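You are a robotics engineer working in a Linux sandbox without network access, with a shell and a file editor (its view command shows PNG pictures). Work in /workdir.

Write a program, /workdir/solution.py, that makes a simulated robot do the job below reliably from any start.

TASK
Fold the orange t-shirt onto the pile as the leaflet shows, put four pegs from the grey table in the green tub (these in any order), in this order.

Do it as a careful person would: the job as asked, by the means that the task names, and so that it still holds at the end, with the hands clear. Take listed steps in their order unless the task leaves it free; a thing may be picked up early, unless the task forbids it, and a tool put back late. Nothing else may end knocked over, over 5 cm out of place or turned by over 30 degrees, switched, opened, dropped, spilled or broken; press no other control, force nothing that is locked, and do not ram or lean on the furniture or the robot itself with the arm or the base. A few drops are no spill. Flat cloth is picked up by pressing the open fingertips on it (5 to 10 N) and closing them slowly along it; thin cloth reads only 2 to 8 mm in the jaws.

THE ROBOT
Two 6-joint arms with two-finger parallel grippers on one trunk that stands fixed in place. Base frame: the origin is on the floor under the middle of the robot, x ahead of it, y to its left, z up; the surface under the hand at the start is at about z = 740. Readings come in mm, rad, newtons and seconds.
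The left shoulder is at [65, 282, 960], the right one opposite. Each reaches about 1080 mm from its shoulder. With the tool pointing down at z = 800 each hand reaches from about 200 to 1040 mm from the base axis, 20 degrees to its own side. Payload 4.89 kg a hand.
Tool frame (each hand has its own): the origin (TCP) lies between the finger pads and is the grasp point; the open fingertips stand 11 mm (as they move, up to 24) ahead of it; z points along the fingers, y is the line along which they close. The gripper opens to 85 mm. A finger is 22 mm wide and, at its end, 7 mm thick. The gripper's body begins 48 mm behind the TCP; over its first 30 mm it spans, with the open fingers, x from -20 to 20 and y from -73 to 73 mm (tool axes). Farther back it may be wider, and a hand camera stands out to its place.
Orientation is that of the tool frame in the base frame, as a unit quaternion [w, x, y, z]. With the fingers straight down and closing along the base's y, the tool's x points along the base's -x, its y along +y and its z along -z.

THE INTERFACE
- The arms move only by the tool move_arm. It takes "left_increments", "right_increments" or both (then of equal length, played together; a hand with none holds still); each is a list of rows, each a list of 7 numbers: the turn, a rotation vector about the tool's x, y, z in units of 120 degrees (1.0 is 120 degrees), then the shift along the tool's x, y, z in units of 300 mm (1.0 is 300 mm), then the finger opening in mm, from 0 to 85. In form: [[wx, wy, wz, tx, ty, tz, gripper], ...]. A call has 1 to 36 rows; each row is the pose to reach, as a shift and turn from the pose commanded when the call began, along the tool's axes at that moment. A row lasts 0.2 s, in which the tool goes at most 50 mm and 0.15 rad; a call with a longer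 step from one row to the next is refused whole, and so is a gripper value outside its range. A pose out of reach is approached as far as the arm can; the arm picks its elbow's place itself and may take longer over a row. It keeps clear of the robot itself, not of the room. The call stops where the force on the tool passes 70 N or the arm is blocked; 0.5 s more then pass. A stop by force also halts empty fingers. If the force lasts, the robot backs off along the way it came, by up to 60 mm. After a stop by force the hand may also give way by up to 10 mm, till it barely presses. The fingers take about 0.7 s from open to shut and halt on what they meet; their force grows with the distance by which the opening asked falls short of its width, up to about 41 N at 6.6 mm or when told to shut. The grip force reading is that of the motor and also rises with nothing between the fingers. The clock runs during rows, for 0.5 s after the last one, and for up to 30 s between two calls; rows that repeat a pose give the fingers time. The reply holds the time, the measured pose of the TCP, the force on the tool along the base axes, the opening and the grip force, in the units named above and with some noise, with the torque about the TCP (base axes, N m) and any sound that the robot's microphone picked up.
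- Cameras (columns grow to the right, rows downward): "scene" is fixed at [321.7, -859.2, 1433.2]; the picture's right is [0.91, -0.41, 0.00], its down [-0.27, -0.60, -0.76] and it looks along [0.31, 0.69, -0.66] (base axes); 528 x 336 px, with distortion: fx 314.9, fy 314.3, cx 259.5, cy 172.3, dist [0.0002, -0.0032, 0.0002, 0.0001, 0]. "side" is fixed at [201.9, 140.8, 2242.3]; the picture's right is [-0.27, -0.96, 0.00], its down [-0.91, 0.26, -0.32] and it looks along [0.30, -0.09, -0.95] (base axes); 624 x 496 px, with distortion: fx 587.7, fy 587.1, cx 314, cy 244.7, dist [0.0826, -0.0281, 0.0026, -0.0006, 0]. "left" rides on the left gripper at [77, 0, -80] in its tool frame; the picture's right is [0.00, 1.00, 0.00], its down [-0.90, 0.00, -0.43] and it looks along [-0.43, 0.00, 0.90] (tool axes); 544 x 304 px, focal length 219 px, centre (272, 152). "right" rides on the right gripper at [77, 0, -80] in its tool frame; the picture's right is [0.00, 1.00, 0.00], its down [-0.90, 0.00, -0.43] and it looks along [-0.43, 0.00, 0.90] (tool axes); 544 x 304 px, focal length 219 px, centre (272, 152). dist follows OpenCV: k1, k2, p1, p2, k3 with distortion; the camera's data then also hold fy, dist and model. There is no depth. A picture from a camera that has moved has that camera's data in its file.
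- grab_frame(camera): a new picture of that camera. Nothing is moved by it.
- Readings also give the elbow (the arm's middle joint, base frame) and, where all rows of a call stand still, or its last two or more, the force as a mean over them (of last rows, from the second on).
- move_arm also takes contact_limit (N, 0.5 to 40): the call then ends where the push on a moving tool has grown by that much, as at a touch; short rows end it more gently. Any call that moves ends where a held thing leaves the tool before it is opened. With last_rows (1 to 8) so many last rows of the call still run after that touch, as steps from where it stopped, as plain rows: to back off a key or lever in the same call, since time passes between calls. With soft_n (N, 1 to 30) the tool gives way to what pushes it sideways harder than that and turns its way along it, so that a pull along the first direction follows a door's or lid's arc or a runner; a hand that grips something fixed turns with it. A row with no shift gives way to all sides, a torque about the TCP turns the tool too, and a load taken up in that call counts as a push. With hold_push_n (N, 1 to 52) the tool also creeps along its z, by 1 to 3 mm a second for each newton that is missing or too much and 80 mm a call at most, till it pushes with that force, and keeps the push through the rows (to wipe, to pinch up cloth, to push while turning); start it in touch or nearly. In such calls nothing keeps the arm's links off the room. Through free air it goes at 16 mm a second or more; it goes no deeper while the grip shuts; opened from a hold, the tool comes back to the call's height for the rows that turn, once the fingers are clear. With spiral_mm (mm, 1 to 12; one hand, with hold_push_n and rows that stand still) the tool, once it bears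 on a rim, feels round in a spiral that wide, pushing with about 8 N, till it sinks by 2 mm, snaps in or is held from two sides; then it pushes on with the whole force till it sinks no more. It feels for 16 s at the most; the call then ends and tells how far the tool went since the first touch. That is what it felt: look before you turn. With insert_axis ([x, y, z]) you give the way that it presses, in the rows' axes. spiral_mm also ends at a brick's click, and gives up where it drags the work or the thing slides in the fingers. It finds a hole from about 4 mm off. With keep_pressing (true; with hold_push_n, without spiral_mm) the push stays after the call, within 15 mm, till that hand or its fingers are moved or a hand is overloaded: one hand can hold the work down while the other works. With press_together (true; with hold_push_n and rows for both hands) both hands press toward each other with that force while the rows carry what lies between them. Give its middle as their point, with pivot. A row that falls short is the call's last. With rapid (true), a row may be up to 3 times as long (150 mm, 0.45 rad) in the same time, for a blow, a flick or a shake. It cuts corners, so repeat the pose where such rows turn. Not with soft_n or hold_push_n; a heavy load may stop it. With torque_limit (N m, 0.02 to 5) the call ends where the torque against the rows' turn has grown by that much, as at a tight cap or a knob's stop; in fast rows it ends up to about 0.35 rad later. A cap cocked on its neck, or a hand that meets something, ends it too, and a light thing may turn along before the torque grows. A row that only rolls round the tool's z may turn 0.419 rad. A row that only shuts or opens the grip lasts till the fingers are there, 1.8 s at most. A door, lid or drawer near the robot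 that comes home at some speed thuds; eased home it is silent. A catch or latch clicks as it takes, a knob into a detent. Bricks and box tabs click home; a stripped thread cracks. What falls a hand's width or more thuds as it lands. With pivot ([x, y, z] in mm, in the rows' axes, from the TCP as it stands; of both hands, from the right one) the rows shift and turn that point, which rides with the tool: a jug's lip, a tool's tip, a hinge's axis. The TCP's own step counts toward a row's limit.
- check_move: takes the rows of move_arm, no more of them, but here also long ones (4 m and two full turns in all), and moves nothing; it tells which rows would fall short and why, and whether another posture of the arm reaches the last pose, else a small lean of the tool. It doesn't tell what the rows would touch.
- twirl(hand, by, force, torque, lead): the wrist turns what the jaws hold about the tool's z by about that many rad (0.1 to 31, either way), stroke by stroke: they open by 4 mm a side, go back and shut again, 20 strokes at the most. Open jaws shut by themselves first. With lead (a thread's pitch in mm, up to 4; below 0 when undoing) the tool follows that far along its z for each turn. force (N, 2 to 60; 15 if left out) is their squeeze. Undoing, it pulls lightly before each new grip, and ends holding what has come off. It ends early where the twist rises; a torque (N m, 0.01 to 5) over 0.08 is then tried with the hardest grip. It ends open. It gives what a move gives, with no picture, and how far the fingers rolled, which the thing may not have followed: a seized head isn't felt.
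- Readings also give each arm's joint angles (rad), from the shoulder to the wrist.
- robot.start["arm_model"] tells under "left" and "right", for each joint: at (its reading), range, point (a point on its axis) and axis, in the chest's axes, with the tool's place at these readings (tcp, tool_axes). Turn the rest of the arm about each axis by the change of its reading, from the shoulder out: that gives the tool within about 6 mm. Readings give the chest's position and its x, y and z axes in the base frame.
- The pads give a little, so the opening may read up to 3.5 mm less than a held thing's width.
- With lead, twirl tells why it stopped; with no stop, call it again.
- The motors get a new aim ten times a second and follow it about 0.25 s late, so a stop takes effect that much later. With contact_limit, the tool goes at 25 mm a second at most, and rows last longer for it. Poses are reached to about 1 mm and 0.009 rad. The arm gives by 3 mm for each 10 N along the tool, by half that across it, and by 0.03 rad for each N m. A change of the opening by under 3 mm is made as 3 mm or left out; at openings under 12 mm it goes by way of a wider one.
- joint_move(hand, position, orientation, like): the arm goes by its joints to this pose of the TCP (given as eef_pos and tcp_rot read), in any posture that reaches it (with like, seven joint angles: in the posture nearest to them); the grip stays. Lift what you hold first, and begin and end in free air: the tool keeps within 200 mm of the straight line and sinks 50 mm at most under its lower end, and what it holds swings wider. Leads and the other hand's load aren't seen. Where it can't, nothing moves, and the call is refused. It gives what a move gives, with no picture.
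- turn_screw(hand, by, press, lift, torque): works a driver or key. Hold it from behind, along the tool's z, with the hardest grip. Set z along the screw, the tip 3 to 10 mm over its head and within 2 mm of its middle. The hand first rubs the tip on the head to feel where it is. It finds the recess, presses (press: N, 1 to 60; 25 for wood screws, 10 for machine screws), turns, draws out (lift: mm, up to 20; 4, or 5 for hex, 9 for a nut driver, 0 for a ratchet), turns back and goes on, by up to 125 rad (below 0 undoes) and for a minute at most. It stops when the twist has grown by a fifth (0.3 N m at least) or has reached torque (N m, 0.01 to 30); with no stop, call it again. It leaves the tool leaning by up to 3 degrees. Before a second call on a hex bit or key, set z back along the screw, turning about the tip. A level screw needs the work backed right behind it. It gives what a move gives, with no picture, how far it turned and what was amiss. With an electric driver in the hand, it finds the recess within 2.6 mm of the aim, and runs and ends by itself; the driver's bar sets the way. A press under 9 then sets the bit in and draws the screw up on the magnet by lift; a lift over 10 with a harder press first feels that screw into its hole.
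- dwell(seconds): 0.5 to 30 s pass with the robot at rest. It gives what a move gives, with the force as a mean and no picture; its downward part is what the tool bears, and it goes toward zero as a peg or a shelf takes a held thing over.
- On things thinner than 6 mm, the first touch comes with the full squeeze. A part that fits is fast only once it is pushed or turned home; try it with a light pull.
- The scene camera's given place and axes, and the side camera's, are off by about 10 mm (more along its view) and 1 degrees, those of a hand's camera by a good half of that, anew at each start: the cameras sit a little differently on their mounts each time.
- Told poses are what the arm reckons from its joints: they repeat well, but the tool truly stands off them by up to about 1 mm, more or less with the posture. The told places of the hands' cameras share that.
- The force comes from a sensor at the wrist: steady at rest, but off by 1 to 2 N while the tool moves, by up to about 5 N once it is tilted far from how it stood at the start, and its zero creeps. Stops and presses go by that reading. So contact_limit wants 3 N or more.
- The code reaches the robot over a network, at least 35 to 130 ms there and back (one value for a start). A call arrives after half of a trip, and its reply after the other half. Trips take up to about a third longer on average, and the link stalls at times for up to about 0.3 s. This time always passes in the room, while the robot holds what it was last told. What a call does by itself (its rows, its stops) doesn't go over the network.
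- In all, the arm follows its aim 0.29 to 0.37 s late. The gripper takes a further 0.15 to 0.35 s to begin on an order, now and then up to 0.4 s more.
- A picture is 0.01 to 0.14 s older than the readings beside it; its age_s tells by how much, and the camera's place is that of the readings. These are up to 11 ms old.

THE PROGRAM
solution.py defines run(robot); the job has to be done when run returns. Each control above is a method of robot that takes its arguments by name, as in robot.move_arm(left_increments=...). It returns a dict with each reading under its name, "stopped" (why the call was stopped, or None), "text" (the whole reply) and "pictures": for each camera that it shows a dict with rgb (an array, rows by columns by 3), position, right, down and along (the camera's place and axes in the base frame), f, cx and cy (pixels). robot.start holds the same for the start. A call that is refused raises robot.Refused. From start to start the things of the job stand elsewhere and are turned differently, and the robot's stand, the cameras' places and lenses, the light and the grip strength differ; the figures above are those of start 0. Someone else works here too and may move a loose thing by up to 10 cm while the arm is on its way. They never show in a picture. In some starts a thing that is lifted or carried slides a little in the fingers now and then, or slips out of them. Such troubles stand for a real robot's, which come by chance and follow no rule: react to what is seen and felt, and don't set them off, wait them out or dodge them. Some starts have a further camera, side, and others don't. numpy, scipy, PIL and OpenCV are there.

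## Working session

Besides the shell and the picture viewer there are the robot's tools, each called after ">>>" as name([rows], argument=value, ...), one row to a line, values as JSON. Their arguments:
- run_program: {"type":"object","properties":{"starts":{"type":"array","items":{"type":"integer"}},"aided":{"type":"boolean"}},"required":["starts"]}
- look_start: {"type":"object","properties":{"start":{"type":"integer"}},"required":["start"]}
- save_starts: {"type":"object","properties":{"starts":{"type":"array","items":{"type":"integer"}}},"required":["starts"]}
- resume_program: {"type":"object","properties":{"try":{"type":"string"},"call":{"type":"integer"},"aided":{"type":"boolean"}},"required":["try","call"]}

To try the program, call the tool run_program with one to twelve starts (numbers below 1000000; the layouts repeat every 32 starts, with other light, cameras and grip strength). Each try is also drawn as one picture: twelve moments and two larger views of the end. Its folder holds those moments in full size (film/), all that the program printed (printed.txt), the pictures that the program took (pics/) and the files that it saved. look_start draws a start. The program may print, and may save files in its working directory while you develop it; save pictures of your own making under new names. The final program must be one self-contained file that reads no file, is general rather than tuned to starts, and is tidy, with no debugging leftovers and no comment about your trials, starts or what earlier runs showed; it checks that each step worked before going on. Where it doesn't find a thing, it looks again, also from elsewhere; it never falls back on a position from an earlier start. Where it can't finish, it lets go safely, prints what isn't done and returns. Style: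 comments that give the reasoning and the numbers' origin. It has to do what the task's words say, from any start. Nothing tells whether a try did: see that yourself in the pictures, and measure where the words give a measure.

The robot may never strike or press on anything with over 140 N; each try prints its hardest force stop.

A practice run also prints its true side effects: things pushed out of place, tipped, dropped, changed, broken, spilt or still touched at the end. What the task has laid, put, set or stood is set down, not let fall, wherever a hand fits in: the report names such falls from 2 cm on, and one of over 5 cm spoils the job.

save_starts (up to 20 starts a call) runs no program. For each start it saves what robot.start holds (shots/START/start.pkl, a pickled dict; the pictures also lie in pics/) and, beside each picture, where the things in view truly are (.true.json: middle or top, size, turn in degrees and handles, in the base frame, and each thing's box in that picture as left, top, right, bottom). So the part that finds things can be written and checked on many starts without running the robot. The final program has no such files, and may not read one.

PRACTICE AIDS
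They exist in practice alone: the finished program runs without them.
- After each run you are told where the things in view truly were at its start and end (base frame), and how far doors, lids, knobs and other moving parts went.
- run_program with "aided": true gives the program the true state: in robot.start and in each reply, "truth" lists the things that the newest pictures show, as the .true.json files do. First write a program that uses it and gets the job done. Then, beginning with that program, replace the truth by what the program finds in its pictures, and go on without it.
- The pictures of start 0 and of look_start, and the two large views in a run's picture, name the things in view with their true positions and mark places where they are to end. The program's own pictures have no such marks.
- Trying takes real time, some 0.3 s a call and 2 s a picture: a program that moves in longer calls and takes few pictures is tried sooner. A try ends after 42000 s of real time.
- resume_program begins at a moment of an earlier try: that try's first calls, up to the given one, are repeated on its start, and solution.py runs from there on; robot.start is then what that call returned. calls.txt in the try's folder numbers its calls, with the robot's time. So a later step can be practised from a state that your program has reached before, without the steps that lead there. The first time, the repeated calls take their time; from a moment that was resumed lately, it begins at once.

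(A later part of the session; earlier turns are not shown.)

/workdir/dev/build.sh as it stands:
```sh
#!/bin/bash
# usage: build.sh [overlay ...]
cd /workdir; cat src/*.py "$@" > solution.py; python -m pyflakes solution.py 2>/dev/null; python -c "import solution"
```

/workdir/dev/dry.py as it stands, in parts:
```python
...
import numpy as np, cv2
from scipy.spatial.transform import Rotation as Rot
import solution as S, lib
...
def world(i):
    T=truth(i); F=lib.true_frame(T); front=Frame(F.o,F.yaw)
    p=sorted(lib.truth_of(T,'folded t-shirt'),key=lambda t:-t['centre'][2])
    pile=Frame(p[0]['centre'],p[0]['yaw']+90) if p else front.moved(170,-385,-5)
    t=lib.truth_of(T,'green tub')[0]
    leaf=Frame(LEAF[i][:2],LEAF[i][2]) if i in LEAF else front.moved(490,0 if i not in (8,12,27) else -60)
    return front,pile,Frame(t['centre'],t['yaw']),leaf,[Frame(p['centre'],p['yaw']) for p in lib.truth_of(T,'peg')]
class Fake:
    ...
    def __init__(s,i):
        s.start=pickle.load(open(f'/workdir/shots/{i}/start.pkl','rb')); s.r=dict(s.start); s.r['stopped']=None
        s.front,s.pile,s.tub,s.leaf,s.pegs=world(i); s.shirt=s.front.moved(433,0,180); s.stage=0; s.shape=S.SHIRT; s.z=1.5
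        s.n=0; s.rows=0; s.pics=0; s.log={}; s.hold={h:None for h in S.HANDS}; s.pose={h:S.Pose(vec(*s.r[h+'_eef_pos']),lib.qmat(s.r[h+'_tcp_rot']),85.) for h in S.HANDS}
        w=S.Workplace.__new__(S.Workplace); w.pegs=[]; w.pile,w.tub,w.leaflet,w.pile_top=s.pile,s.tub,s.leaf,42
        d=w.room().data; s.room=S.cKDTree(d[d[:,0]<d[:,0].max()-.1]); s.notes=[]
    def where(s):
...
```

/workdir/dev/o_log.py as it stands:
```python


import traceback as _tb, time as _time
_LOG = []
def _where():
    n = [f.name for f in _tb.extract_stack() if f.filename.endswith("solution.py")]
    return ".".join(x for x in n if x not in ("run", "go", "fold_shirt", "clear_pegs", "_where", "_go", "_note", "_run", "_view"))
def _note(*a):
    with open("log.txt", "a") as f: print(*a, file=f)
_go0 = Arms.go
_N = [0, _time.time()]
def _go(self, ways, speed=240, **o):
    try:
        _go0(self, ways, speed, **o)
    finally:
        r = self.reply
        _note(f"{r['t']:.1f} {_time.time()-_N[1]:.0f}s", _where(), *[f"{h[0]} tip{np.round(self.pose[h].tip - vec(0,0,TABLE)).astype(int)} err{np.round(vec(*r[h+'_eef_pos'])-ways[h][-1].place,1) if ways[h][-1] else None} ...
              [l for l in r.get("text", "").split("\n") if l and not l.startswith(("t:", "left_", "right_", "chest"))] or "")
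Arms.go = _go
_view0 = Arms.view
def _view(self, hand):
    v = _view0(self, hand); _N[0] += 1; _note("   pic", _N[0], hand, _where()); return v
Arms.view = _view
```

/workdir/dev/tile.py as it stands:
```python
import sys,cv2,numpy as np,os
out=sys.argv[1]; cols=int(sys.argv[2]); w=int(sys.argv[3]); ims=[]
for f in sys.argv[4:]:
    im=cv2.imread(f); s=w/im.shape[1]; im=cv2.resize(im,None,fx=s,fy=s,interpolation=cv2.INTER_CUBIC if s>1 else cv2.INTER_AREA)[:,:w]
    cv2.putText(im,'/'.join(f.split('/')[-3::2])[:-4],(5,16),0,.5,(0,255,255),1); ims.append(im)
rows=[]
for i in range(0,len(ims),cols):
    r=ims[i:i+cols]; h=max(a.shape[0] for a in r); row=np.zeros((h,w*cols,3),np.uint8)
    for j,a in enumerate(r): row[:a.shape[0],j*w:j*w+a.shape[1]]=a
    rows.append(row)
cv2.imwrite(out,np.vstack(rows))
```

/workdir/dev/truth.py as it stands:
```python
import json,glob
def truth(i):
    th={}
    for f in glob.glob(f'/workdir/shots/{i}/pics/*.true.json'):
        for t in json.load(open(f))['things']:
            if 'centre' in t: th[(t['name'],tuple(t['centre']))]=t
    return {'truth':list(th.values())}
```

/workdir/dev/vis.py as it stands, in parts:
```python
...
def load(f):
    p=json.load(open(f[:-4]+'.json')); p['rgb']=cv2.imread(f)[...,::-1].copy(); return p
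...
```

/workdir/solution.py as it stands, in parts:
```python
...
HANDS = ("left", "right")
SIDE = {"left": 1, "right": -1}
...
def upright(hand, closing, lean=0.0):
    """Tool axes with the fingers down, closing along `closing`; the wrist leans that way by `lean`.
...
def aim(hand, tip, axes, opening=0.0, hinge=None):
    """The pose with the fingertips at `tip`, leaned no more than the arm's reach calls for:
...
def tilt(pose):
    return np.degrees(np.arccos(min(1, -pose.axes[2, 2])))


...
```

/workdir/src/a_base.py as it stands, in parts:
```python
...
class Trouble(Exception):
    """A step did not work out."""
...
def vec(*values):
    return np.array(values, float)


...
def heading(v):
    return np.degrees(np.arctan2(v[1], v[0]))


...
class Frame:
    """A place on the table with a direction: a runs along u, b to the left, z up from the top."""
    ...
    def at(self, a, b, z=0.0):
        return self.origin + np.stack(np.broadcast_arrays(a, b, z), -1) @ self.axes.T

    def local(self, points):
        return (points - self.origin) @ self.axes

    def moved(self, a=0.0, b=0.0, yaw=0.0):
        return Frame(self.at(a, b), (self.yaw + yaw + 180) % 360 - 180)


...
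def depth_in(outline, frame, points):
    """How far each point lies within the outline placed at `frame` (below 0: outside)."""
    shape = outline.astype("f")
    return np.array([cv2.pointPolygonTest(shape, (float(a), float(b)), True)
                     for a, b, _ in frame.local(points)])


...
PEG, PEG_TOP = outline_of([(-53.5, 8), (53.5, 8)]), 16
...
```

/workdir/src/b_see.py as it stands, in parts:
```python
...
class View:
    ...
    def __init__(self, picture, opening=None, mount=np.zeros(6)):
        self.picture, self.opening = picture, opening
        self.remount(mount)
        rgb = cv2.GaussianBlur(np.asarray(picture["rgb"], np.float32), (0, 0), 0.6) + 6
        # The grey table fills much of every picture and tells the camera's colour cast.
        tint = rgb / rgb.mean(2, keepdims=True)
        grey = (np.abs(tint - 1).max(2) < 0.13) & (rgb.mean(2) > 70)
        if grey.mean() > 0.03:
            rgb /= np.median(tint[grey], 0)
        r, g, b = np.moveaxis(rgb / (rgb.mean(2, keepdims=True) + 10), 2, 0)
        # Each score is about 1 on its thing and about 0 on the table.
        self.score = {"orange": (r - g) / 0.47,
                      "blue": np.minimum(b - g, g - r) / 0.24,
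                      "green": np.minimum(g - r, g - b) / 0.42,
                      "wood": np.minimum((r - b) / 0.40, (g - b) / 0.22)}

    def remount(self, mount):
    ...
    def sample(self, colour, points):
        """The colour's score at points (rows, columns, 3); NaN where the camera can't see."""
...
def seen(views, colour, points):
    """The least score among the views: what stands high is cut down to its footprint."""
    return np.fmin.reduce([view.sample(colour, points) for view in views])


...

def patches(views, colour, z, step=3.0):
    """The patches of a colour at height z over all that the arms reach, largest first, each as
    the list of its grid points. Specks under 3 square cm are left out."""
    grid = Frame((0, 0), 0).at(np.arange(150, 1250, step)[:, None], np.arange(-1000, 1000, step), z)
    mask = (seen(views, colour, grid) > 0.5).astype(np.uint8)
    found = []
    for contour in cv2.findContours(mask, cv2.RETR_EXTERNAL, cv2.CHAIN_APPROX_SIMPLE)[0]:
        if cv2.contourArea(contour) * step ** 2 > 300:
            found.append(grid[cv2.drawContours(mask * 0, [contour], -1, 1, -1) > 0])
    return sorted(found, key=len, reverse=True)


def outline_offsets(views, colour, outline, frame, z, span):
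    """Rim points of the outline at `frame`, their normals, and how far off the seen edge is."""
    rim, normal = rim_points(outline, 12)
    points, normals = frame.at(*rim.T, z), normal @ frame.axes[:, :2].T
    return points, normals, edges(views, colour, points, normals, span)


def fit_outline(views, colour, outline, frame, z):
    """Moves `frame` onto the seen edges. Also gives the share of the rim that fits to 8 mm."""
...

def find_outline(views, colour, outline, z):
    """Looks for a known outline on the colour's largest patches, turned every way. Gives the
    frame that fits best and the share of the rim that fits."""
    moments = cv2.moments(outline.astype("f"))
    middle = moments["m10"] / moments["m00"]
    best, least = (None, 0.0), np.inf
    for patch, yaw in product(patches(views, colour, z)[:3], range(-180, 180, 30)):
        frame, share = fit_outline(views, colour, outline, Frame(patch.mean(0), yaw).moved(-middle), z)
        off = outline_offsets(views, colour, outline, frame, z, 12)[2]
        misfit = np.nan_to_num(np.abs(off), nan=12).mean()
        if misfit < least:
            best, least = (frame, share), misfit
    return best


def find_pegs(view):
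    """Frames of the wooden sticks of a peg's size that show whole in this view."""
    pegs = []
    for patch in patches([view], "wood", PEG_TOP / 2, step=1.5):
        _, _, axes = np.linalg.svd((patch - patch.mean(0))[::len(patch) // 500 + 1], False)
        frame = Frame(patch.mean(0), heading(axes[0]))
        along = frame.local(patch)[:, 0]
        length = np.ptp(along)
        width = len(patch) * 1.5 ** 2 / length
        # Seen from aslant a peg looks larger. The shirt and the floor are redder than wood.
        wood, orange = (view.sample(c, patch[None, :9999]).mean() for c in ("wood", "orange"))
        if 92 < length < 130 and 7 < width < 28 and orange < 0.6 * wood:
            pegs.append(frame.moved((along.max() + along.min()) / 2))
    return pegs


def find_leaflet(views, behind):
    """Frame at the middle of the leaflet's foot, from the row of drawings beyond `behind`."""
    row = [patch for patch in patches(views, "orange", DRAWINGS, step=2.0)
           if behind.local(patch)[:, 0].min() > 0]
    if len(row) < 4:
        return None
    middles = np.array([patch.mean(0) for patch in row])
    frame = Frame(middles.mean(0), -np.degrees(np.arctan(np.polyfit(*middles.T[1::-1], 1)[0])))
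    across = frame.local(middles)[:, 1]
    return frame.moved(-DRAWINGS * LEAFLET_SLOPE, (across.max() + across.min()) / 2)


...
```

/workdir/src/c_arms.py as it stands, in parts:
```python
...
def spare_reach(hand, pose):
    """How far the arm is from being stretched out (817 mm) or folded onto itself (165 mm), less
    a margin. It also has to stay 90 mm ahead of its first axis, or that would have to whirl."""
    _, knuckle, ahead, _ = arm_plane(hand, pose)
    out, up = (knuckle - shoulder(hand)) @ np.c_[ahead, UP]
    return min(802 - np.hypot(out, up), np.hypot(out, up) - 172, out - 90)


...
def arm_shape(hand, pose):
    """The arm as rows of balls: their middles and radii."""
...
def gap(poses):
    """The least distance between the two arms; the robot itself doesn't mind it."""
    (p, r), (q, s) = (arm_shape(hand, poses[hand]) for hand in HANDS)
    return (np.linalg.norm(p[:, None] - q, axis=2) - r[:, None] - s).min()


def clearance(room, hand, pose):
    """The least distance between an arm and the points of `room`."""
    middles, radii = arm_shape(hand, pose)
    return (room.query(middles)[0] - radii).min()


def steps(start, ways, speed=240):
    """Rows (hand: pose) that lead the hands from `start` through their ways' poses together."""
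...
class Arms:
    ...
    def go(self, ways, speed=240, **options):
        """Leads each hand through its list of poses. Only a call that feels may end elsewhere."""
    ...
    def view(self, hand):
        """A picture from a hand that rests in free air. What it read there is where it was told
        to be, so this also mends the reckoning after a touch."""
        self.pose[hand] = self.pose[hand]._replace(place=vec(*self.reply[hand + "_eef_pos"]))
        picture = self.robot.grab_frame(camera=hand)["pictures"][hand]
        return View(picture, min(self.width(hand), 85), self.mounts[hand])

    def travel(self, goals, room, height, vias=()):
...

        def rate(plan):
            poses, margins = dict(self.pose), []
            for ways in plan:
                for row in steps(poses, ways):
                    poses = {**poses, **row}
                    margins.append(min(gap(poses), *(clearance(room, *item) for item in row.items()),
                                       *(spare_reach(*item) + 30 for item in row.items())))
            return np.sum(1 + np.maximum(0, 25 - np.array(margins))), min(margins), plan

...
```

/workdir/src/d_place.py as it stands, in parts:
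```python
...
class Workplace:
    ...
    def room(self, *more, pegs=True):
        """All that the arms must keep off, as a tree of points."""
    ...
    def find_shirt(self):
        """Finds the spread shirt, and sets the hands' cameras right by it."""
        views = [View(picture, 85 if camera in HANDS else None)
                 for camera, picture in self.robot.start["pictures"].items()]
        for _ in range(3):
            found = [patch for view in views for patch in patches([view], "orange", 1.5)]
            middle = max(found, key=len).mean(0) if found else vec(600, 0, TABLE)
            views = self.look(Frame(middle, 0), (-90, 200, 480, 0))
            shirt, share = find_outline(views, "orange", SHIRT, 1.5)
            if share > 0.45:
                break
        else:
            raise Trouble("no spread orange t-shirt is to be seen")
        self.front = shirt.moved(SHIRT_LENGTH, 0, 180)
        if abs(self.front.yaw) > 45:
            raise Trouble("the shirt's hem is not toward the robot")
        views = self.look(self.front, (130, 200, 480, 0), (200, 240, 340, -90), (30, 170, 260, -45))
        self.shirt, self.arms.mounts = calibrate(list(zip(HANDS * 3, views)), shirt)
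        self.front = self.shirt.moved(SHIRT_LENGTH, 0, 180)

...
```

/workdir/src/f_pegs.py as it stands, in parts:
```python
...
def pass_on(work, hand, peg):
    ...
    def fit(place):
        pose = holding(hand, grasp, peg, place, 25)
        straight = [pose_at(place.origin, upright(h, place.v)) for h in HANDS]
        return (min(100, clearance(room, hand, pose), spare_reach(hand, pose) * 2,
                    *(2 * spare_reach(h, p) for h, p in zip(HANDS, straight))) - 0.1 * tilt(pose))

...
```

View /tmp/a.png

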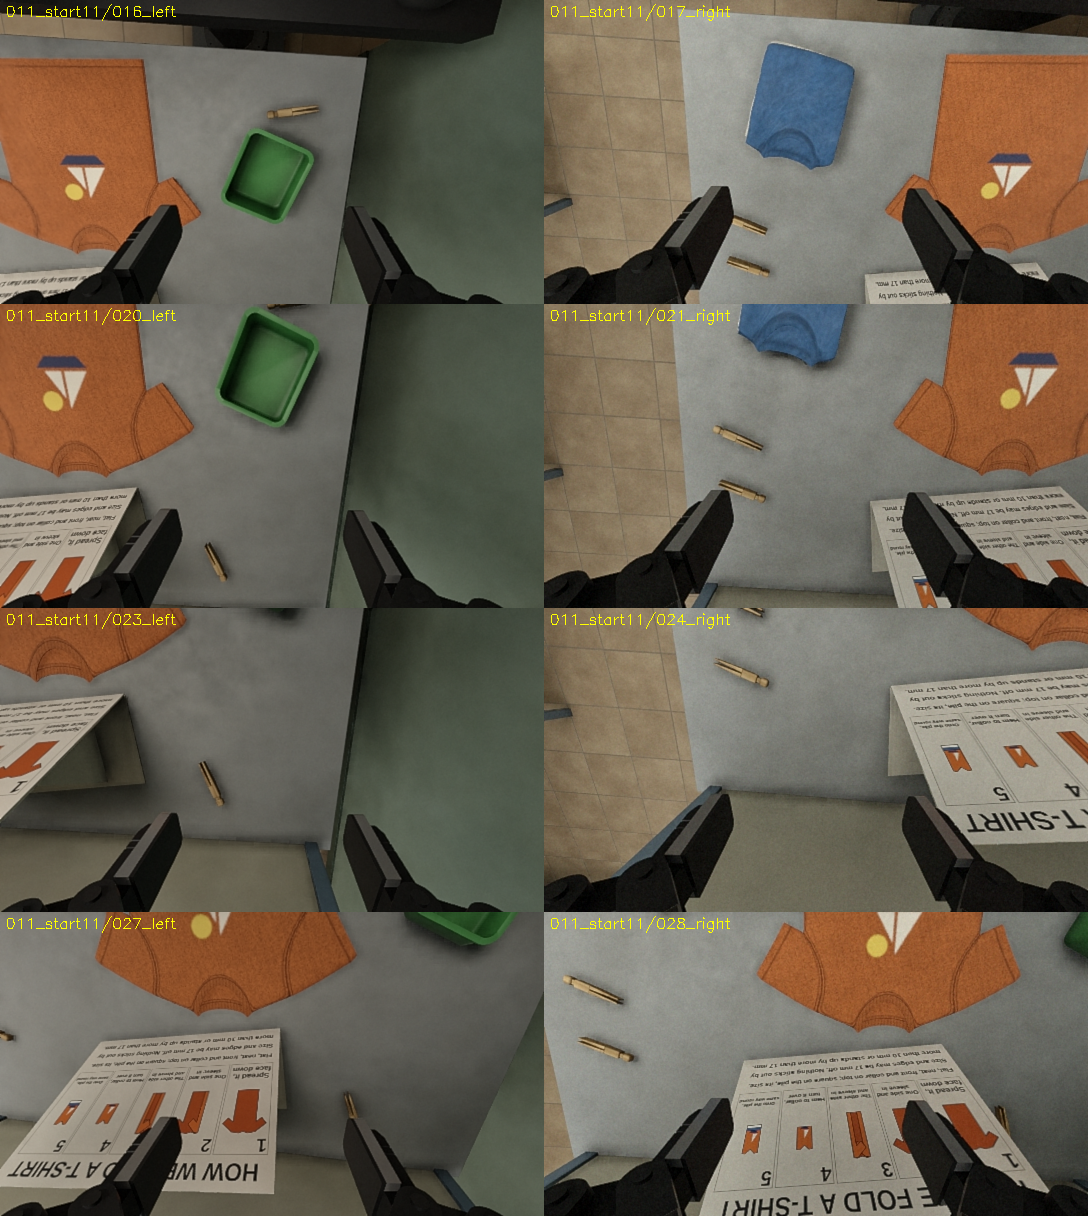

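```bash
cd /workdir; python - <<'E'
p='src/b_see.py'; s=open(p).read()
s=s.replace('''        if grey.mean() > 0.03:
            rgb /= np.median(tint[grey], 0)
''','''        table = np.median(rgb[grey], 0) if grey.mean() > 0.03 else vec(140, 140, 140)
        rgb *= table.mean() / table
''')
s=s.replace('''                      "wood": np.minimum((r - b) / 0.40, (g - b) / 0.22)}
''','''                      "wood": np.minimum((r - b) / 0.40, (g - b) / 0.22),
                      "dark": 1 - rgb.max(2) / np.float32(table.mean())}
''')
s=s.replace('''        rgb *= table.mean() / table
''','''        rgb *= (table.mean() / table).astype("f")
''')
s=s.replace('''    grid = Frame((0, 0), 0).at(np.arange(150, 1250, step)[:, None], np.arange(-1000, 1000, step), z)
    mask =''','''    def spread(x, y, step):
        return Frame((0, 0), 0).at(np.arange(*x, step)[:, None], np.arange(*y, step), z)

    coarse = spread((150, 1250), (-1000, 1000), 5)
    coarse = coarse[seen(views, colour, coarse) > 0.5]
    if not len(coarse):
        return []
    grid = spread(*np.c_[coarse.min(0) - 15, coarse.max(0) + 15][:2], step)
    mask =''')
old=s[s.index('def find_outline'):s.index('def find_leaflet')]
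new='''def find_outline(views, colour, outline, z):
    """Looks for a known outline, turned every way, on the patches of about its size. Gives the
    frame that fits best and the share of the rim that fits."""
    moments = cv2.moments(outline.astype("f"))
    area, middle = moments["m00"], moments["m10"] / moments["m00"]
    found = [patch for patch in patches(views, colour, z, 3) if 0.4 < len(patch) * 9 / area < 2]
    best, least = (None, 0.0), np.inf
    for patch, yaw in product(found, range(-180, 180, 45)):
        start = Frame(patch.mean(0), yaw).moved(-middle)
        frame, share = fit_outline(views, colour, outline, start, z)
        off = outline_offsets(views, colour, outline, frame, z, 12)[2]
        misfit = np.nan_to_num(np.abs(off), nan=12).mean()
        if misfit < least:
            best, least = (frame, share), misfit
    return best


def find_pegs(view):
    """Frames of the wooden sticks of a peg's size that show whole in this view."""
    pegs = []
    for patch in patches([view], "wood", PEG_TOP / 2, 1.5):
        spread = np.linalg.eigh(np.cov(patch.T))[1]
        frame = Frame(patch.mean(0), heading(spread[:, -1]))
        along = frame.local(patch)[:, 0]
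        length = np.ptp(along)
        # Seen from aslant a peg looks larger.
        if 92 < length < 130 and 7 < len(patch) * 1.5 ** 2 / length < 28:
            frame = frame.moved((along.max() + along.min()) / 2)
            # The shirt is redder than wood. A strip of floor shows only next to dark things.
            wood, orange = (view.sample(colour, patch[None]).mean() for colour in ("wood", "orange"))
            beside = frame.at(np.arange(-40, 41, 5), vec(-20, 20)[:, None])
            if orange < 0.6 * wood and np.mean(view.sample("dark", beside) > 0.6) < 0.2:
                pegs.append(frame)
    return pegs


'''
s=s.replace(old,new).replace("def patches(views, colour, z, step=3.0):","def patches(views, colour, z, step):").replace("step=2.0","2")
open(p,'w').write(s)
for p in ('src/d_place.py','src/e_shirt.py'):
    s=open(p).read(); s=s.replace('patches([view], "orange", 1.5)','patches([view], "orange", 1.5, 3)').replace("step=1.5","1.5"); open(p,'w').write(s)
s=open('dev/o_log.py').read(); s=s.replace('("t:", "left_", "right_", "chest")','("t:", "left_", "right_", "chest", "left joints", "right joints")'); open('dev/o_log.py','w').write(s)
s=open('dev/dry.py').read()
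s=s.replace("d=w.room().data; s.room","d=w.room().data; d=d[(S.depth_in(S.TUB,s.tub,d)<5)]; s.room")
open('dev/dry.py','w').write(s)
E
dev/build.sh; python -m cProfile -s cumtime dev/dry.py 0 2>&1 | head -40 | cut -c1-200
```

```text
0 calls 108 pics 62 t 241 {'reach': (-10, 'turn_face.release'), 'gap': (3, 'lay_on_pi.slide_off'), 'far': -166} l0/3 r0/-3 shift35 l0/-3 r0/-3 l-0/3 r-0/3 l-0/-5 r0/5 l0/-12 r-0/12 Pl0 Pl0 Pr10 Pl0 Pr
         21213310 function calls (21169507 primitive calls) in 89.245 seconds

   Ordered by: cumulative time

   ncalls  tottime  percall  cumtime  percall filename:lineno(function)
    512/1    0.008    0.000   89.284   89.284 {built-in method builtins.exec}
        1    0.000    0.000   89.284   89.284 dry.py:1(<module>)
        1    0.003    0.003   88.260   88.260 solution.py:1091(run)
       45    0.009    0.000   68.932    1.532 solution.py:485(travel)
        1    0.004    0.004   67.891   67.891 solution.py:1071(clear_pegs)
58232/35264    0.055    0.000   60.808    0.002 {built-in method builtins.min}
      470    0.276    0.001   60.712    0.129 solution.py:509(rate)
        4    0.001    0.000   60.055   15.014 solution.py:1057(move_peg)
        6    0.001    0.000   48.709    8.118 solution.py:988(carry_peg)
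    13225   31.889    0.002   40.133    0.003 solution.py:416(clearance)
    22498    0.068    0.000   37.125    0.002 solution.py:514(<genexpr>)
        4    0.001    0.000   36.117    9.029 solution.py:1035(put_in_tub)
        2    0.000    0.000   20.760   10.380 solution.py:1008(pass_on)
       39    0.002    0.000   20.636    0.529 solution.py:552(travel)
    11884    3.394    0.000   20.083    0.002 solution.py:410(gap)
    36993    4.989    0.000   18.511    0.001 solution.py:389(arm_shape)
       11    0.002    0.000   14.833    1.348 solution.py:555(look)
        1    0.000    0.000   14.275   14.275 solution.py:913(fold_shirt)
    68903    2.452    0.000   13.857    0.000 solution.py:356(arm_plane)
    35652    0.194    0.000   11.699    0.000 solution.py:412(<genexpr>)
   112873    3.240    0.000   10.550    0.000 numeric.py:1556(cross)
        3    0.001    0.000   10.490    3.497 solution.py:591(look_round)
      108    0.011    0.000    8.319    0.077 solution.py:461(go)
      108    0.328    0.003    7.818    0.072 dry.py:28(move_arm)
    30522    0.606    0.000    7.794    0.000 solution.py:366(spare_reach)
   240694    2.000    0.000    7.065    0.000 _linalg.py:2623(norm)
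       20    0.161    0.008    7.052    0.353 solution.py:930(peg_grasp)
   104511    6.826    0.000    6.826    0.000 {method 'reduce' of 'numpy.ufunc' objects}
        5    0.002    0.000    6.771    1.354 solution.py:667(take_hold)
   339994    1.851    0.000    6.652    0.000 numeric.py:1482(moveaxis)
        6    0.001    0.000    6.636    1.106 solution.py:949(pick_peg)
        2    0.000    0.000    5.252    2.626 solution.py:807(fold_side)
    13034    0.271    0.000    4.527    0.000 solution.py:342(upright)
        4    0.000    0.000    4.337    1.084 solution.py:616(see_shirt)
```

```bash
cd /workdir; python - <<'E'
p='src/c_arms.py'; s=open(p).read()
old=s[s.index('        def rate(plan):'):]
new='''        best, least = None, np.inf
        for plan in plans:
            poses, cost, closest = self.pose, 0, np.inf
            for row in (row for ways in plan for row in steps(self.pose, ways)):
                poses = {**poses, **row}
                margin = min(gap(poses), *(clearance(room, *item) for item in row.items()),
                             *(spare_reach(*item) + 30 for item in row.items()))
                cost, closest = cost + 1 + max(0, 25 - margin), min(closest, margin)
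                if cost >= least:
                    break
            else:
                best, least = (plan, closest), cost
            if closest >= 25 and cost == least:
                break
        if best is None or best[1] < -10:
            raise Trouble("no free way for the arm")
        for ways in best[0]:
            self.go(ways)
'''
s=s.replace(old,new)
s=s.replace('''    """The least distance between an arm and the points of `room`."""
    middles, radii = arm_shape(hand, pose)
    return (room.query(middles)[0] - radii).min()''','''    """The least distance between an arm and the points of `room`; 40 mm if it is more."""
    middles, radii = arm_shape(hand, pose)
    return min(40, (room.query(middles, distance_upper_bound=100)[0] - radii).min())''')
s=s.replace("    return (np.linalg.norm(p[:, None] - q, axis=2) - r[:, None] - s).min()","    return (cdist(p, q) - r[:, None] - s).min()")
open(p,'w').write(s)
p='src/a_base.py'; s=open(p).read()
s=s.replace("from scipy.spatial.transform","from scipy.spatial.distance import cdist\nfrom scipy.spatial.transform")
open(p,'w').write(s)
p='src/f_pegs.py'; s=open(p).read()
s=s.replace("min(100, clearance(room, hand, pose), spare_reach(hand, pose) * 2,\n                    *(2 * spare_reach(h, p)","min(clearance(room, hand, pose), spare_reach(hand, pose),\n                    *(spare_reach(h, p)")
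open(p,'w').write(s)
E
dev/build.sh; time (export OMP_NUM_THREADS=1 OPENBLAS_NUM_THREADS=1; python dev/dry.py $(seq 0 2 31) > /tmp/d0.txt 2>&1 & python dev/dry.py $(seq 1 2 31) > /tmp/d1.txt 2>&1; wait); sort -n /tmp/d0.txt /tmp/d1.txt | sed 's/-0\//0\//g'
```

```text
0 calls 108 pics 62 t 241 {'reach': (-10, 'turn_face.release'), 'gap': (3, 'lay_on_pi.slide_off'), 'far': -166} l0/3 r0/-3 shift35 l0/-3 r0/-3 l0/3 r0/3 l0/-5 r0/5 l0/-12 r0/12 Pl0 Pl0 Pr10 Pl0 Pr0 Pl0 []
1 calls 43 pics 35 t 114 {'reach': (-10, 'fold_hem.release'), 'roll': (6, 'lay_on_pi.slide_off'), 'gap': (-63, 'lay_on_pi.slide_off'), 'far': -165} l0/3 r4/3 shift7 l0/-3 r0/-3 l0/3 r0/3 l0/-5 r0/5 l0/-12 r0/12 ['The shirt is not on the pile and the pegs are not in the tub: no free way for the arm.']
2 calls 43 pics 35 t 115 {'reach': (-7, 'lay_on_pi.slide_off'), 'gap': (-12, 'lay_on_pi.slide_off'), 'far': -165} l0/3 r0/-3 shift-0 l0/-3 r0/-3 l0/3 r0/3 l0/-5 r0/5 l0/-12 r0/12 ['The shirt is not on the pile and the pegs are not in the tub: no free way for the arm.']
3 calls 108 pics 62 t 241 {'reach': (-14, 'turn_face.release'), 'gap': (3, 'fold_side.take_hold.travel.travel'), 'far': -165} l0/3 r0/-3 shift-0 l0/-3 r0/-3 l0/3 r0/3 l0/-5 r0/5 l0/-12 r0/12 Pl0 Pl0 Pr0 Pl0 Pr0 Pl0 []
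4 calls 118 pics 63 t 266 {'reach': (-15, 'turn_face.release'), 'gap': (17, 'fold_side.release'), 'pinchlean': -21, 'laylean': -59, 'far': -165} l0/3 r0/-3 shift-0 l0/-3 r0/-3 l-21/3 r0/3 l0/-5 r0/5 l0/-12 r0/12 Pl0 Pl14 Pl0 Pr0 Pl0 Pr0 Pl0 []
5 calls 109 pics 62 t 239 {'reach': (-17, 'turn_face.release'), 'gap': (17, 'fold_side.release'), 'pinchlean': -16, 'far': -165} l0/3 r0/-3 shift0 l0/-3 r0/-3 l-14/-9 r0/3 l-2/-5 r0/5 l0/-12 r0/12 Pl0 Pl0 Pr0 Pl0 Pr0 Pl0 []
6 calls 43 pics 35 t 115 {'reach': (-5, 'fold_hem.release'), 'roll': (14, 'lay_on_pi.slide_off'), 'gap': (-36, 'lay_on_pi.slide_off'), 'far': -165} l0/3 r7/-3 shift-20 l0/-3 r0/-3 l0/3 r0/3 l0/-5 r0/5 l0/-12 r0/12 ['The shirt is not on the pile and the pegs are not in the tub: no free way for the arm.']
7 calls 109 pics 62 t 245 {'reach': (-13, 'turn_face.release'), 'gap': (16, 'misfit_on.look.travel.travel'), 'pinchlean': -17, 'far': -165} l0/3 r0/-3 shift15 l0/-3 r0/-3 l-17/3 r0/3 l0/-5 r0/5 l0/-12 r0/12 Pl0 Pl0 Pr0 Pl0 Pr5 Pl0 []
8 calls 117 pics 63 t 265 {'gap': (3, 'fold_side.take_hold.travel.travel'), 'far': -165} l0/3 r0/-3 shift-35 l0/-3 r0/-3 l0/3 r0/3 l0/-5 r0/5 l0/-12 r0/12 Pl0 Pl21 Pl0 Pr0 Pl0 Pr0 Pl0 []
9 calls 108 pics 62 t 248 {'reach': (-17, 'turn_face.release'), 'gap': (7, 'fold_side.take_hold.travel.travel'), 'far': -166} l0/3 r0/-3 shift40 l0/-3 r0/-3 l0/3 r0/3 l0/-5 r-8/5 l0/-12 r0/12 Pl0 Pl5 Pr10 Pl0 Pr5 Pl0 []
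10 calls 108 pics 62 t 237 {'reach': (-14, 'turn_face.release'), 'gap': (1, 'fold_side.take_hold.travel.travel'), 'laylean': -48, 'far': -165} l0/3 r0/-3 shift-30 l0/-3 r0/-3 l0/3 r0/3 l-1/-5 r0/5 l0/-12 r0/12 Pl0 Pl0 Pr5 Pl0 Pr15 Pl0 []
11 calls 11 pics 18 t 25 {}  ["The shirt is not on the pile and the pegs are not in the tub: the shirt's edge is not where it was."]
12 calls 139 pics 108 t 321 {'reach': (-8, 'fold_side.release'), 'gap': (16, 'misfit_on.look.travel.travel'), 'far': -165} l0/3 r0/-3 shift25 l0/-3 r0/-3 l0/3 r0/3 l0/-5 r0/5 l0/-12 r0/12 Pl0 Pr0 Pl0 Pr0 Pl0 ['Not all pegs are in the tub: 3 went in and 0 lie on the table.']
13 calls 108 pics 62 t 243 {'gap': (16, 'misfit_on.look.travel.travel'), 'far': -165} l0/3 r0/-3 shift25 l0/-3 r0/-3 l0/3 r0/3 l0/-5 r0/5 l0/-12 r0/12 Pl0 Pl0 Pr0 Pl0 Pr10 Pl0 []
14 calls 118 pics 63 t 256 {'reach': (-15, 'turn_face.release'), 'gap': (-1, 'lay_on_pi.slide_off'), 'far': -165} l0/3 r0/-3 shift0 l0/-3 r0/-3 l-10/3 r0/3 l0/-5 r0/5 l0/-12 r0/12 Pl0 Pl15 Pl0 Pr0 Pl0 Pr0 Pl0 []
15 calls 118 pics 63 t 263 {'reach': (-15, 'turn_face.release'), 'gap': (16, 'fold_side.release'), 'pinchlean': -19, 'far': -165} l0/3 r0/-3 shift65 l0/-3 r-16/10 l0/3 r0/3 l0/-5 r-12/5 l0/-12 r0/12 Pl0 Pl16 Pl0 Pr0 Pl0 Pr0 Pl0 []
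16 calls 108 pics 62 t 246 {'reach': (-16, 'turn_face.release'), 'gap': (2, 'fold_side.take_hold.travel.travel'), 'pinchlean': -23, 'far': -165} l0/3 r0/-3 shift-0 l0/-3 r0/-3 l0/3 r0/3 l0/-5 r-22/5 l0/-12 r0/12 Pl0 Pl0 Pr0 Pl0 Pr0 Pl0 []
17 calls 108 pics 62 t 237 {'gap': (6, 'fold_side.take_hold.travel.travel'), 'far': -166} l0/3 r0/-3 shift20 l0/-3 r0/-3 l0/3 r0/3 l0/-5 r0/5 l0/-12 r0/12 Pl0 Pl0 Pr0 Pl0 Pr0 Pl0 []
18 calls 108 pics 62 t 243 {'reach': (-15, 'turn_face.release'), 'gap': (0, 'fold_side.take_hold.travel.travel'), 'far': -166} l0/3 r0/-3 shift-0 l0/-3 r0/-3 l0/3 r0/3 l0/-5 r0/5 l0/-12 r0/12 Pl0 Pl0 Pr42 Pl0 Pr0 Pl0 []
19 calls 109 pics 62 t 245 {'gap': (15, 'fold_side'), 'far': -165} l0/3 r0/-3 shift5 l0/-3 r0/-3 l0/3 r0/3 l0/-5 r0/5 l0/-12 r0/12 Pl0 Pl5 Pr0 Pl0 Pr5 Pl0 []
20 calls 108 pics 62 t 244 {'reach': (-15, 'turn_face.release'), 'gap': (10, 'fold_side.take_hold.travel.travel'), 'far': -165} l0/3 r0/-3 shift45 l0/-3 r0/-3 l0/3 r0/3 l0/-5 r0/5 l0/-12 r0/12 Pl0 Pl0 Pr0 Pl0 Pr0 Pl0 []
21 calls 109 pics 62 t 243 {'reach': (-16, 'turn_face.release'), 'room': (3, 'fold_side.take_hold'), 'gap': (-2, 'fold_side.release'), 'pinchlean': -19, 'far': -165} l0/3 r0/-3 shift-20 l0/-3 r0/-3 l-16/-9 r0/3 l-18/-5 r-5/-7 l0/-12 r0/12 Pl0 Pl0 Pr0 Pl0 Pr0 Pl0 []
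22 calls 117 pics 63 t 256 {'reach': (-8, 'turn_face.release'), 'gap': (-7, 'lay_on_pi.slide_off'), 'far': -165} l0/3 r0/-3 shift-20 l0/-3 r0/-3 l0/3 r0/3 l0/-5 r0/5 l0/-12 r0/12 Pl0 Pl10 Pl0 Pr0 Pl0 Pr0 Pl0 []
23 calls 109 pics 62 t 244 {'reach': (-14, 'turn_face.release'), 'room': (1, 'fold_side.take_hold'), 'gap': (-12, 'fold_side'), 'far': -165} l0/3 r0/-3 shift-20 l0/-3 r0/-3 l0/3 r0/3 l-3/-5 r-5/-7 l0/-12 r0/12 Pl0 Pl0 Pr0 Pl0 Pr0 Pl0 []
24 calls 109 pics 62 t 249 {'reach': (-17, 'turn_face.release'), 'gap': (16, 'misfit_on.look.travel.travel'), 'pinchlean': -47, 'far': -165} l0/3 r0/-3 shift10 l0/-3 r-33/29 l0/3 r0/3 l0/-5 r-9/-9 l0/-12 r0/12 Pl0 Pl0 Pr0 Pl0 Pr35 Pl0 []
25 calls 108 pics 62 t 245 {'reach': (-8, 'fold_hem.release'), 'gap': (6, 'lay_on_pi.slide_off'), 'far': -165} l8/3 r0/-3 shift-0 l0/-3 r0/-3 l0/3 r0/3 l0/-5 r0/5 l0/-12 r0/12 Pl0 Pl0 Pr0 Pl0 Pr0 Pl0 []
26 calls 109 pics 62 t 245 {'reach': (-16, 'turn_face.release'), 'gap': (18, 'fold_side.release'), 'pinchlean': -15, 'laylean': -60, 'far': -50} l0/3 r0/-3 shift-35 l0/-3 r0/-3 l-13/-8 r0/3 l0/-5 r0/5 l0/-12 r0/12 Pl0 Pl0 Pr0 Pl0 Pr10 Pl0 []
27 calls 117 pics 63 t 266 {'reach': (-10, 'turn_face.release'), 'gap': (15, 'lay_on_pi.slide_off'), 'far': -165} l0/3 r0/-3 shift5 l0/-3 r0/-3 l0/3 r0/3 l0/-5 r0/5 l0/-12 r0/12 Pl0 Pl25 Pl0 Pr0 Pl0 Pr0 Pl0 []
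28 calls 108 pics 62 t 236 {'reach': (-16, 'turn_face.release'), 'gap': (8, 'fold_side.take_hold.travel.travel'), 'far': -165} l0/3 r0/-3 shift30 l0/-3 r0/-3 l0/3 r0/3 l0/-5 r0/5 l0/-12 r0/12 Pl0 Pl0 Pr0 Pl0 Pr0 Pl0 []
29 calls 108 pics 62 t 240 {'gap': (12, 'fold_side.take_hold.travel.travel'), 'far': -166} l0/3 r0/-3 shift-5 l0/-3 r0/-3 l0/3 r0/3 l0/-5 r0/5 l0/-12 r0/12 Pl0 Pl0 Pr16 Pl0 Pr0 Pl0 []
30 calls 109 pics 62 t 239 {'reach': (-17, 'turn_face.release'), 'room': (1, 'fold_side.take_hold'), 'gap': (9, 'fold_side.take_hold.travel.travel'), 'far': -165} l0/3 r0/-3 shift-5 l0/-3 r0/-3 l0/3 r0/3 l0/-5 r0/5 l0/-12 r0/12 Pl0 Pl0 Pr15 Pl0 Pr0 Pl0 []
31 calls 109 pics 62 t 246 {'reach': (-16, 'turn_face.release'), 'gap': (17, 'fold_side.release'), 'pinchlean': -16, 'laylean': -58, 'far': -60} l0/3 r0/-3 shift0 l0/-3 r0/-3 l-13/-9 r0/3 l0/-5 r-2/5 l0/-12 r0/12 Pl0 Pl0 Pr0 Pl0 Pr5 Pl0 []
real	4m15.947s
user	7m57.614s
sys	0m4.297s
```

```bash
cd /workdir; cat > /tmp/g.py <<'E'
import sys; sys.path[:0]=['.','dev']
import dry, solution as S, numpy as np
from solution import *
N=['upper','elbow','fore','w1','w2','w3','cam','f','k','f','k']
def who(P):
    (p,r),(q,s)=(arm_shape(h,P[h]) for h in HANDS); D=cdist(p,q)-r[:,None]-s; i,j=np.unravel_index(D.argmin(),D.shape); return round(D.min()),N[i%11],i//11,N[j%11],j//11
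for i in (1,6,2,22,14,25,0,11):
    front,pile,*_=dry.world(i); print(i,pile.origin[:2],pile.yaw)
    for a,z in ((60,167),(-40,97),(-88,54),(-140,56),(-153,130)):
        P={h:aim(h,pile.at(a,SIDE[h]*70,z),upright(h,pile.u)) for h in HANDS}
        print('  ',a,who(P) if all(P.values()) else None,[p and round(tilt(p)) for p in P.values()],end='')
    print()
E
python /tmp/g.py; python - <<'E'
import pickle
s=pickle.load(open('/workdir/shots/1/start.pkl','rb')); print(s['arm_model']['right']); print(s['right_joint angles'])
E
python dev/tile.py /tmp/a.png 2 624 shots/1/pics/000_side.png shots/1/pics/000_scene.png runs/008_start2/pics/*scene.png
```

```text
1 [ 422. -546.] 9.0
   60 (68, 'w3', np.int64(3), 'w2', np.int64(0)) [20, 0]   -40 (26, 'w3', np.int64(2), 'w2', np.int64(0)) [12, 0]   -88 (-6, 'w2', np.int64(0), 'upper', np.int64(2)) [9, 0]   -140 (-55, 'w2', np.int64(0), 'upper', np.int64(2)) [8, 0]   -153 (-46, 'w2', np.int64(0), 'upper', np.int64(3)) [11, 0]
6 [ 418. -466.] 8.0
   60 (32, 'w3', np.int64(1), 'w2', np.int64(0)) [5, 0]   -40 (1, 'w2', np.int64(9), 'w2', np.int64(0)) [0, 0]   -88 (-12, 'w2', np.int64(9), 'w2', np.int64(0)) [0, 0]   -140 (-36, 'w2', np.int64(0), 'upper', np.int64(2)) [0, 2]   -153 (-33, 'w2', np.int64(9), 'w2', np.int64(0)) [0, 0]
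2 [ 420. -458.] -9.0
   60 (58, 'w3', np.int64(1), 'w2', np.int64(0)) [9, 0]   -40 (29, 'w2', np.int64(9), 'w2', np.int64(2)) [0, 0]   -88 (20, 'w2', np.int64(9), 'w2', np.int64(1)) [0, 0]   -140 (0, 'w3', np.int64(0), 'w2', np.int64(0)) [0, 9]   -153 (-17, 'k', np.int64(9), 'upper', np.int64(0)) [0, 4]
22 [ 535. -427.] 16.0
   60 (48, 'w3', np.int64(1), 'w2', np.int64(0)) [8, 0]   -40 (14, 'w2', np.int64(9), 'w2', np.int64(0)) [0, 0]   -88 (6, 'w2', np.int64(9), 'w2', np.int64(0)) [0, 0]   -140 (-5, 'w2', np.int64(9), 'w2', np.int64(0)) [0, 0]   -153 (-8, 'w2', np.int64(9), 'w2', np.int64(0)) [0, 0]
14 [ 519. -429.] 11.0
   60 (51, 'w3', np.int64(1), 'w2', np.int64(0)) [8, 0]   -40 (20, 'w2', np.int64(9), 'w2', np.int64(1)) [0, 0]   -88 (12, 'w2', np.int64(9), 'w2', np.int64(0)) [0, 0]   -140 (1, 'w2', np.int64(9), 'w2', np.int64(0)) [0, 0]   -153 (-2, 'w2', np.int64(9), 'w2', np.int64(0)) [0, 0]
25 [ 479. -364.] 12.0
   60 (36, 'w2', np.int64(9), 'w2', np.int64(3)) [0, 0]   -40 (27, 'w2', np.int64(9), 'w2', np.int64(2)) [0, 0]   -88 (20, 'w2', np.int64(9), 'w2', np.int64(1)) [0, 0]   -140 (8, 'w2', np.int64(9), 'w2', np.int64(0)) [0, 0]   -153 (5, 'w2', np.int64(9), 'w2', np.int64(0)) [0, 0]
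0 [ 559. -394.] 17.0
   60 (44, 'w3', np.int64(1), 'w2', np.int64(1)) [5, 0]   -40 (20, 'w2', np.int64(9), 'w2', np.int64(1)) [0, 0]   -88 (14, 'w2', np.int64(9), 'w2', np.int64(0)) [0, 0]   -140 (4, 'w2', np.int64(9), 'w2', np.int64(0)) [0, 0]   -153 (2, 'w2', np.int64(9), 'w2', np.int64(0)) [0, 0]
11 [ 376. -688.] -12.0
   60 None [None, 0]   -40 (-18, 'w2', np.int64(0), 'upper', np.int64(0)) [45, 0]   -88 (-53, 'w2', np.int64(1), 'upper', np.int64(0)) [37, 0]   -140 (-82, 'w2', np.int64(3), 'upper', np.int64(1)) [30, 0]   -153 (-91, 'w2', np.int64(1), 'upper', np.int64(2)) [30, 0]
{'at': [-0.01902, -0.05288, 0.0, 1.80554, 1.75371, 1.57097, -0.02025], 'range': [[-2.96706, 2.96706], [-1.65806, 1.95477], [0.0, 0.0], [0.03491, 2.86234], [-1.15192, 4.76475], [-2.96706, 2.96706], [-3.05433, 3.05433]], 'point': [[60.0, -420.0, 0.0], [62.6, -282.0, 0.0], [62.6, -282.0, 0.0], [37.7, -412.6, 424.4], [423.2, -419.9, 353.5], [425.6, -292.9, 353.5], [525.6, -294.9, 253.5]], 'axis': [[0.0, 0.0, 1.0], [0.019, 0.9998, 0.0], [0.0, 0.0, 0.0], [0.019, 0.9998, 0.0], [-0.019, -0.9998, 0.0], [-0.9998, 0.019, -0.0008], [0.0008, -0.0003, -1.0]], 'slides': [False, False, False, False, False, False, False], 'tcp': [525.8, -294.9, 111.5], 'tool_axes': [[-1.0, -0.0012, -0.0008], [-0.0012, 1.0, -0.0003], [0.0008, -0.0003, -1.0]]}
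[-0.019, -0.052, 0.0, 1.806, 1.754, 1.571, -0.021]
```

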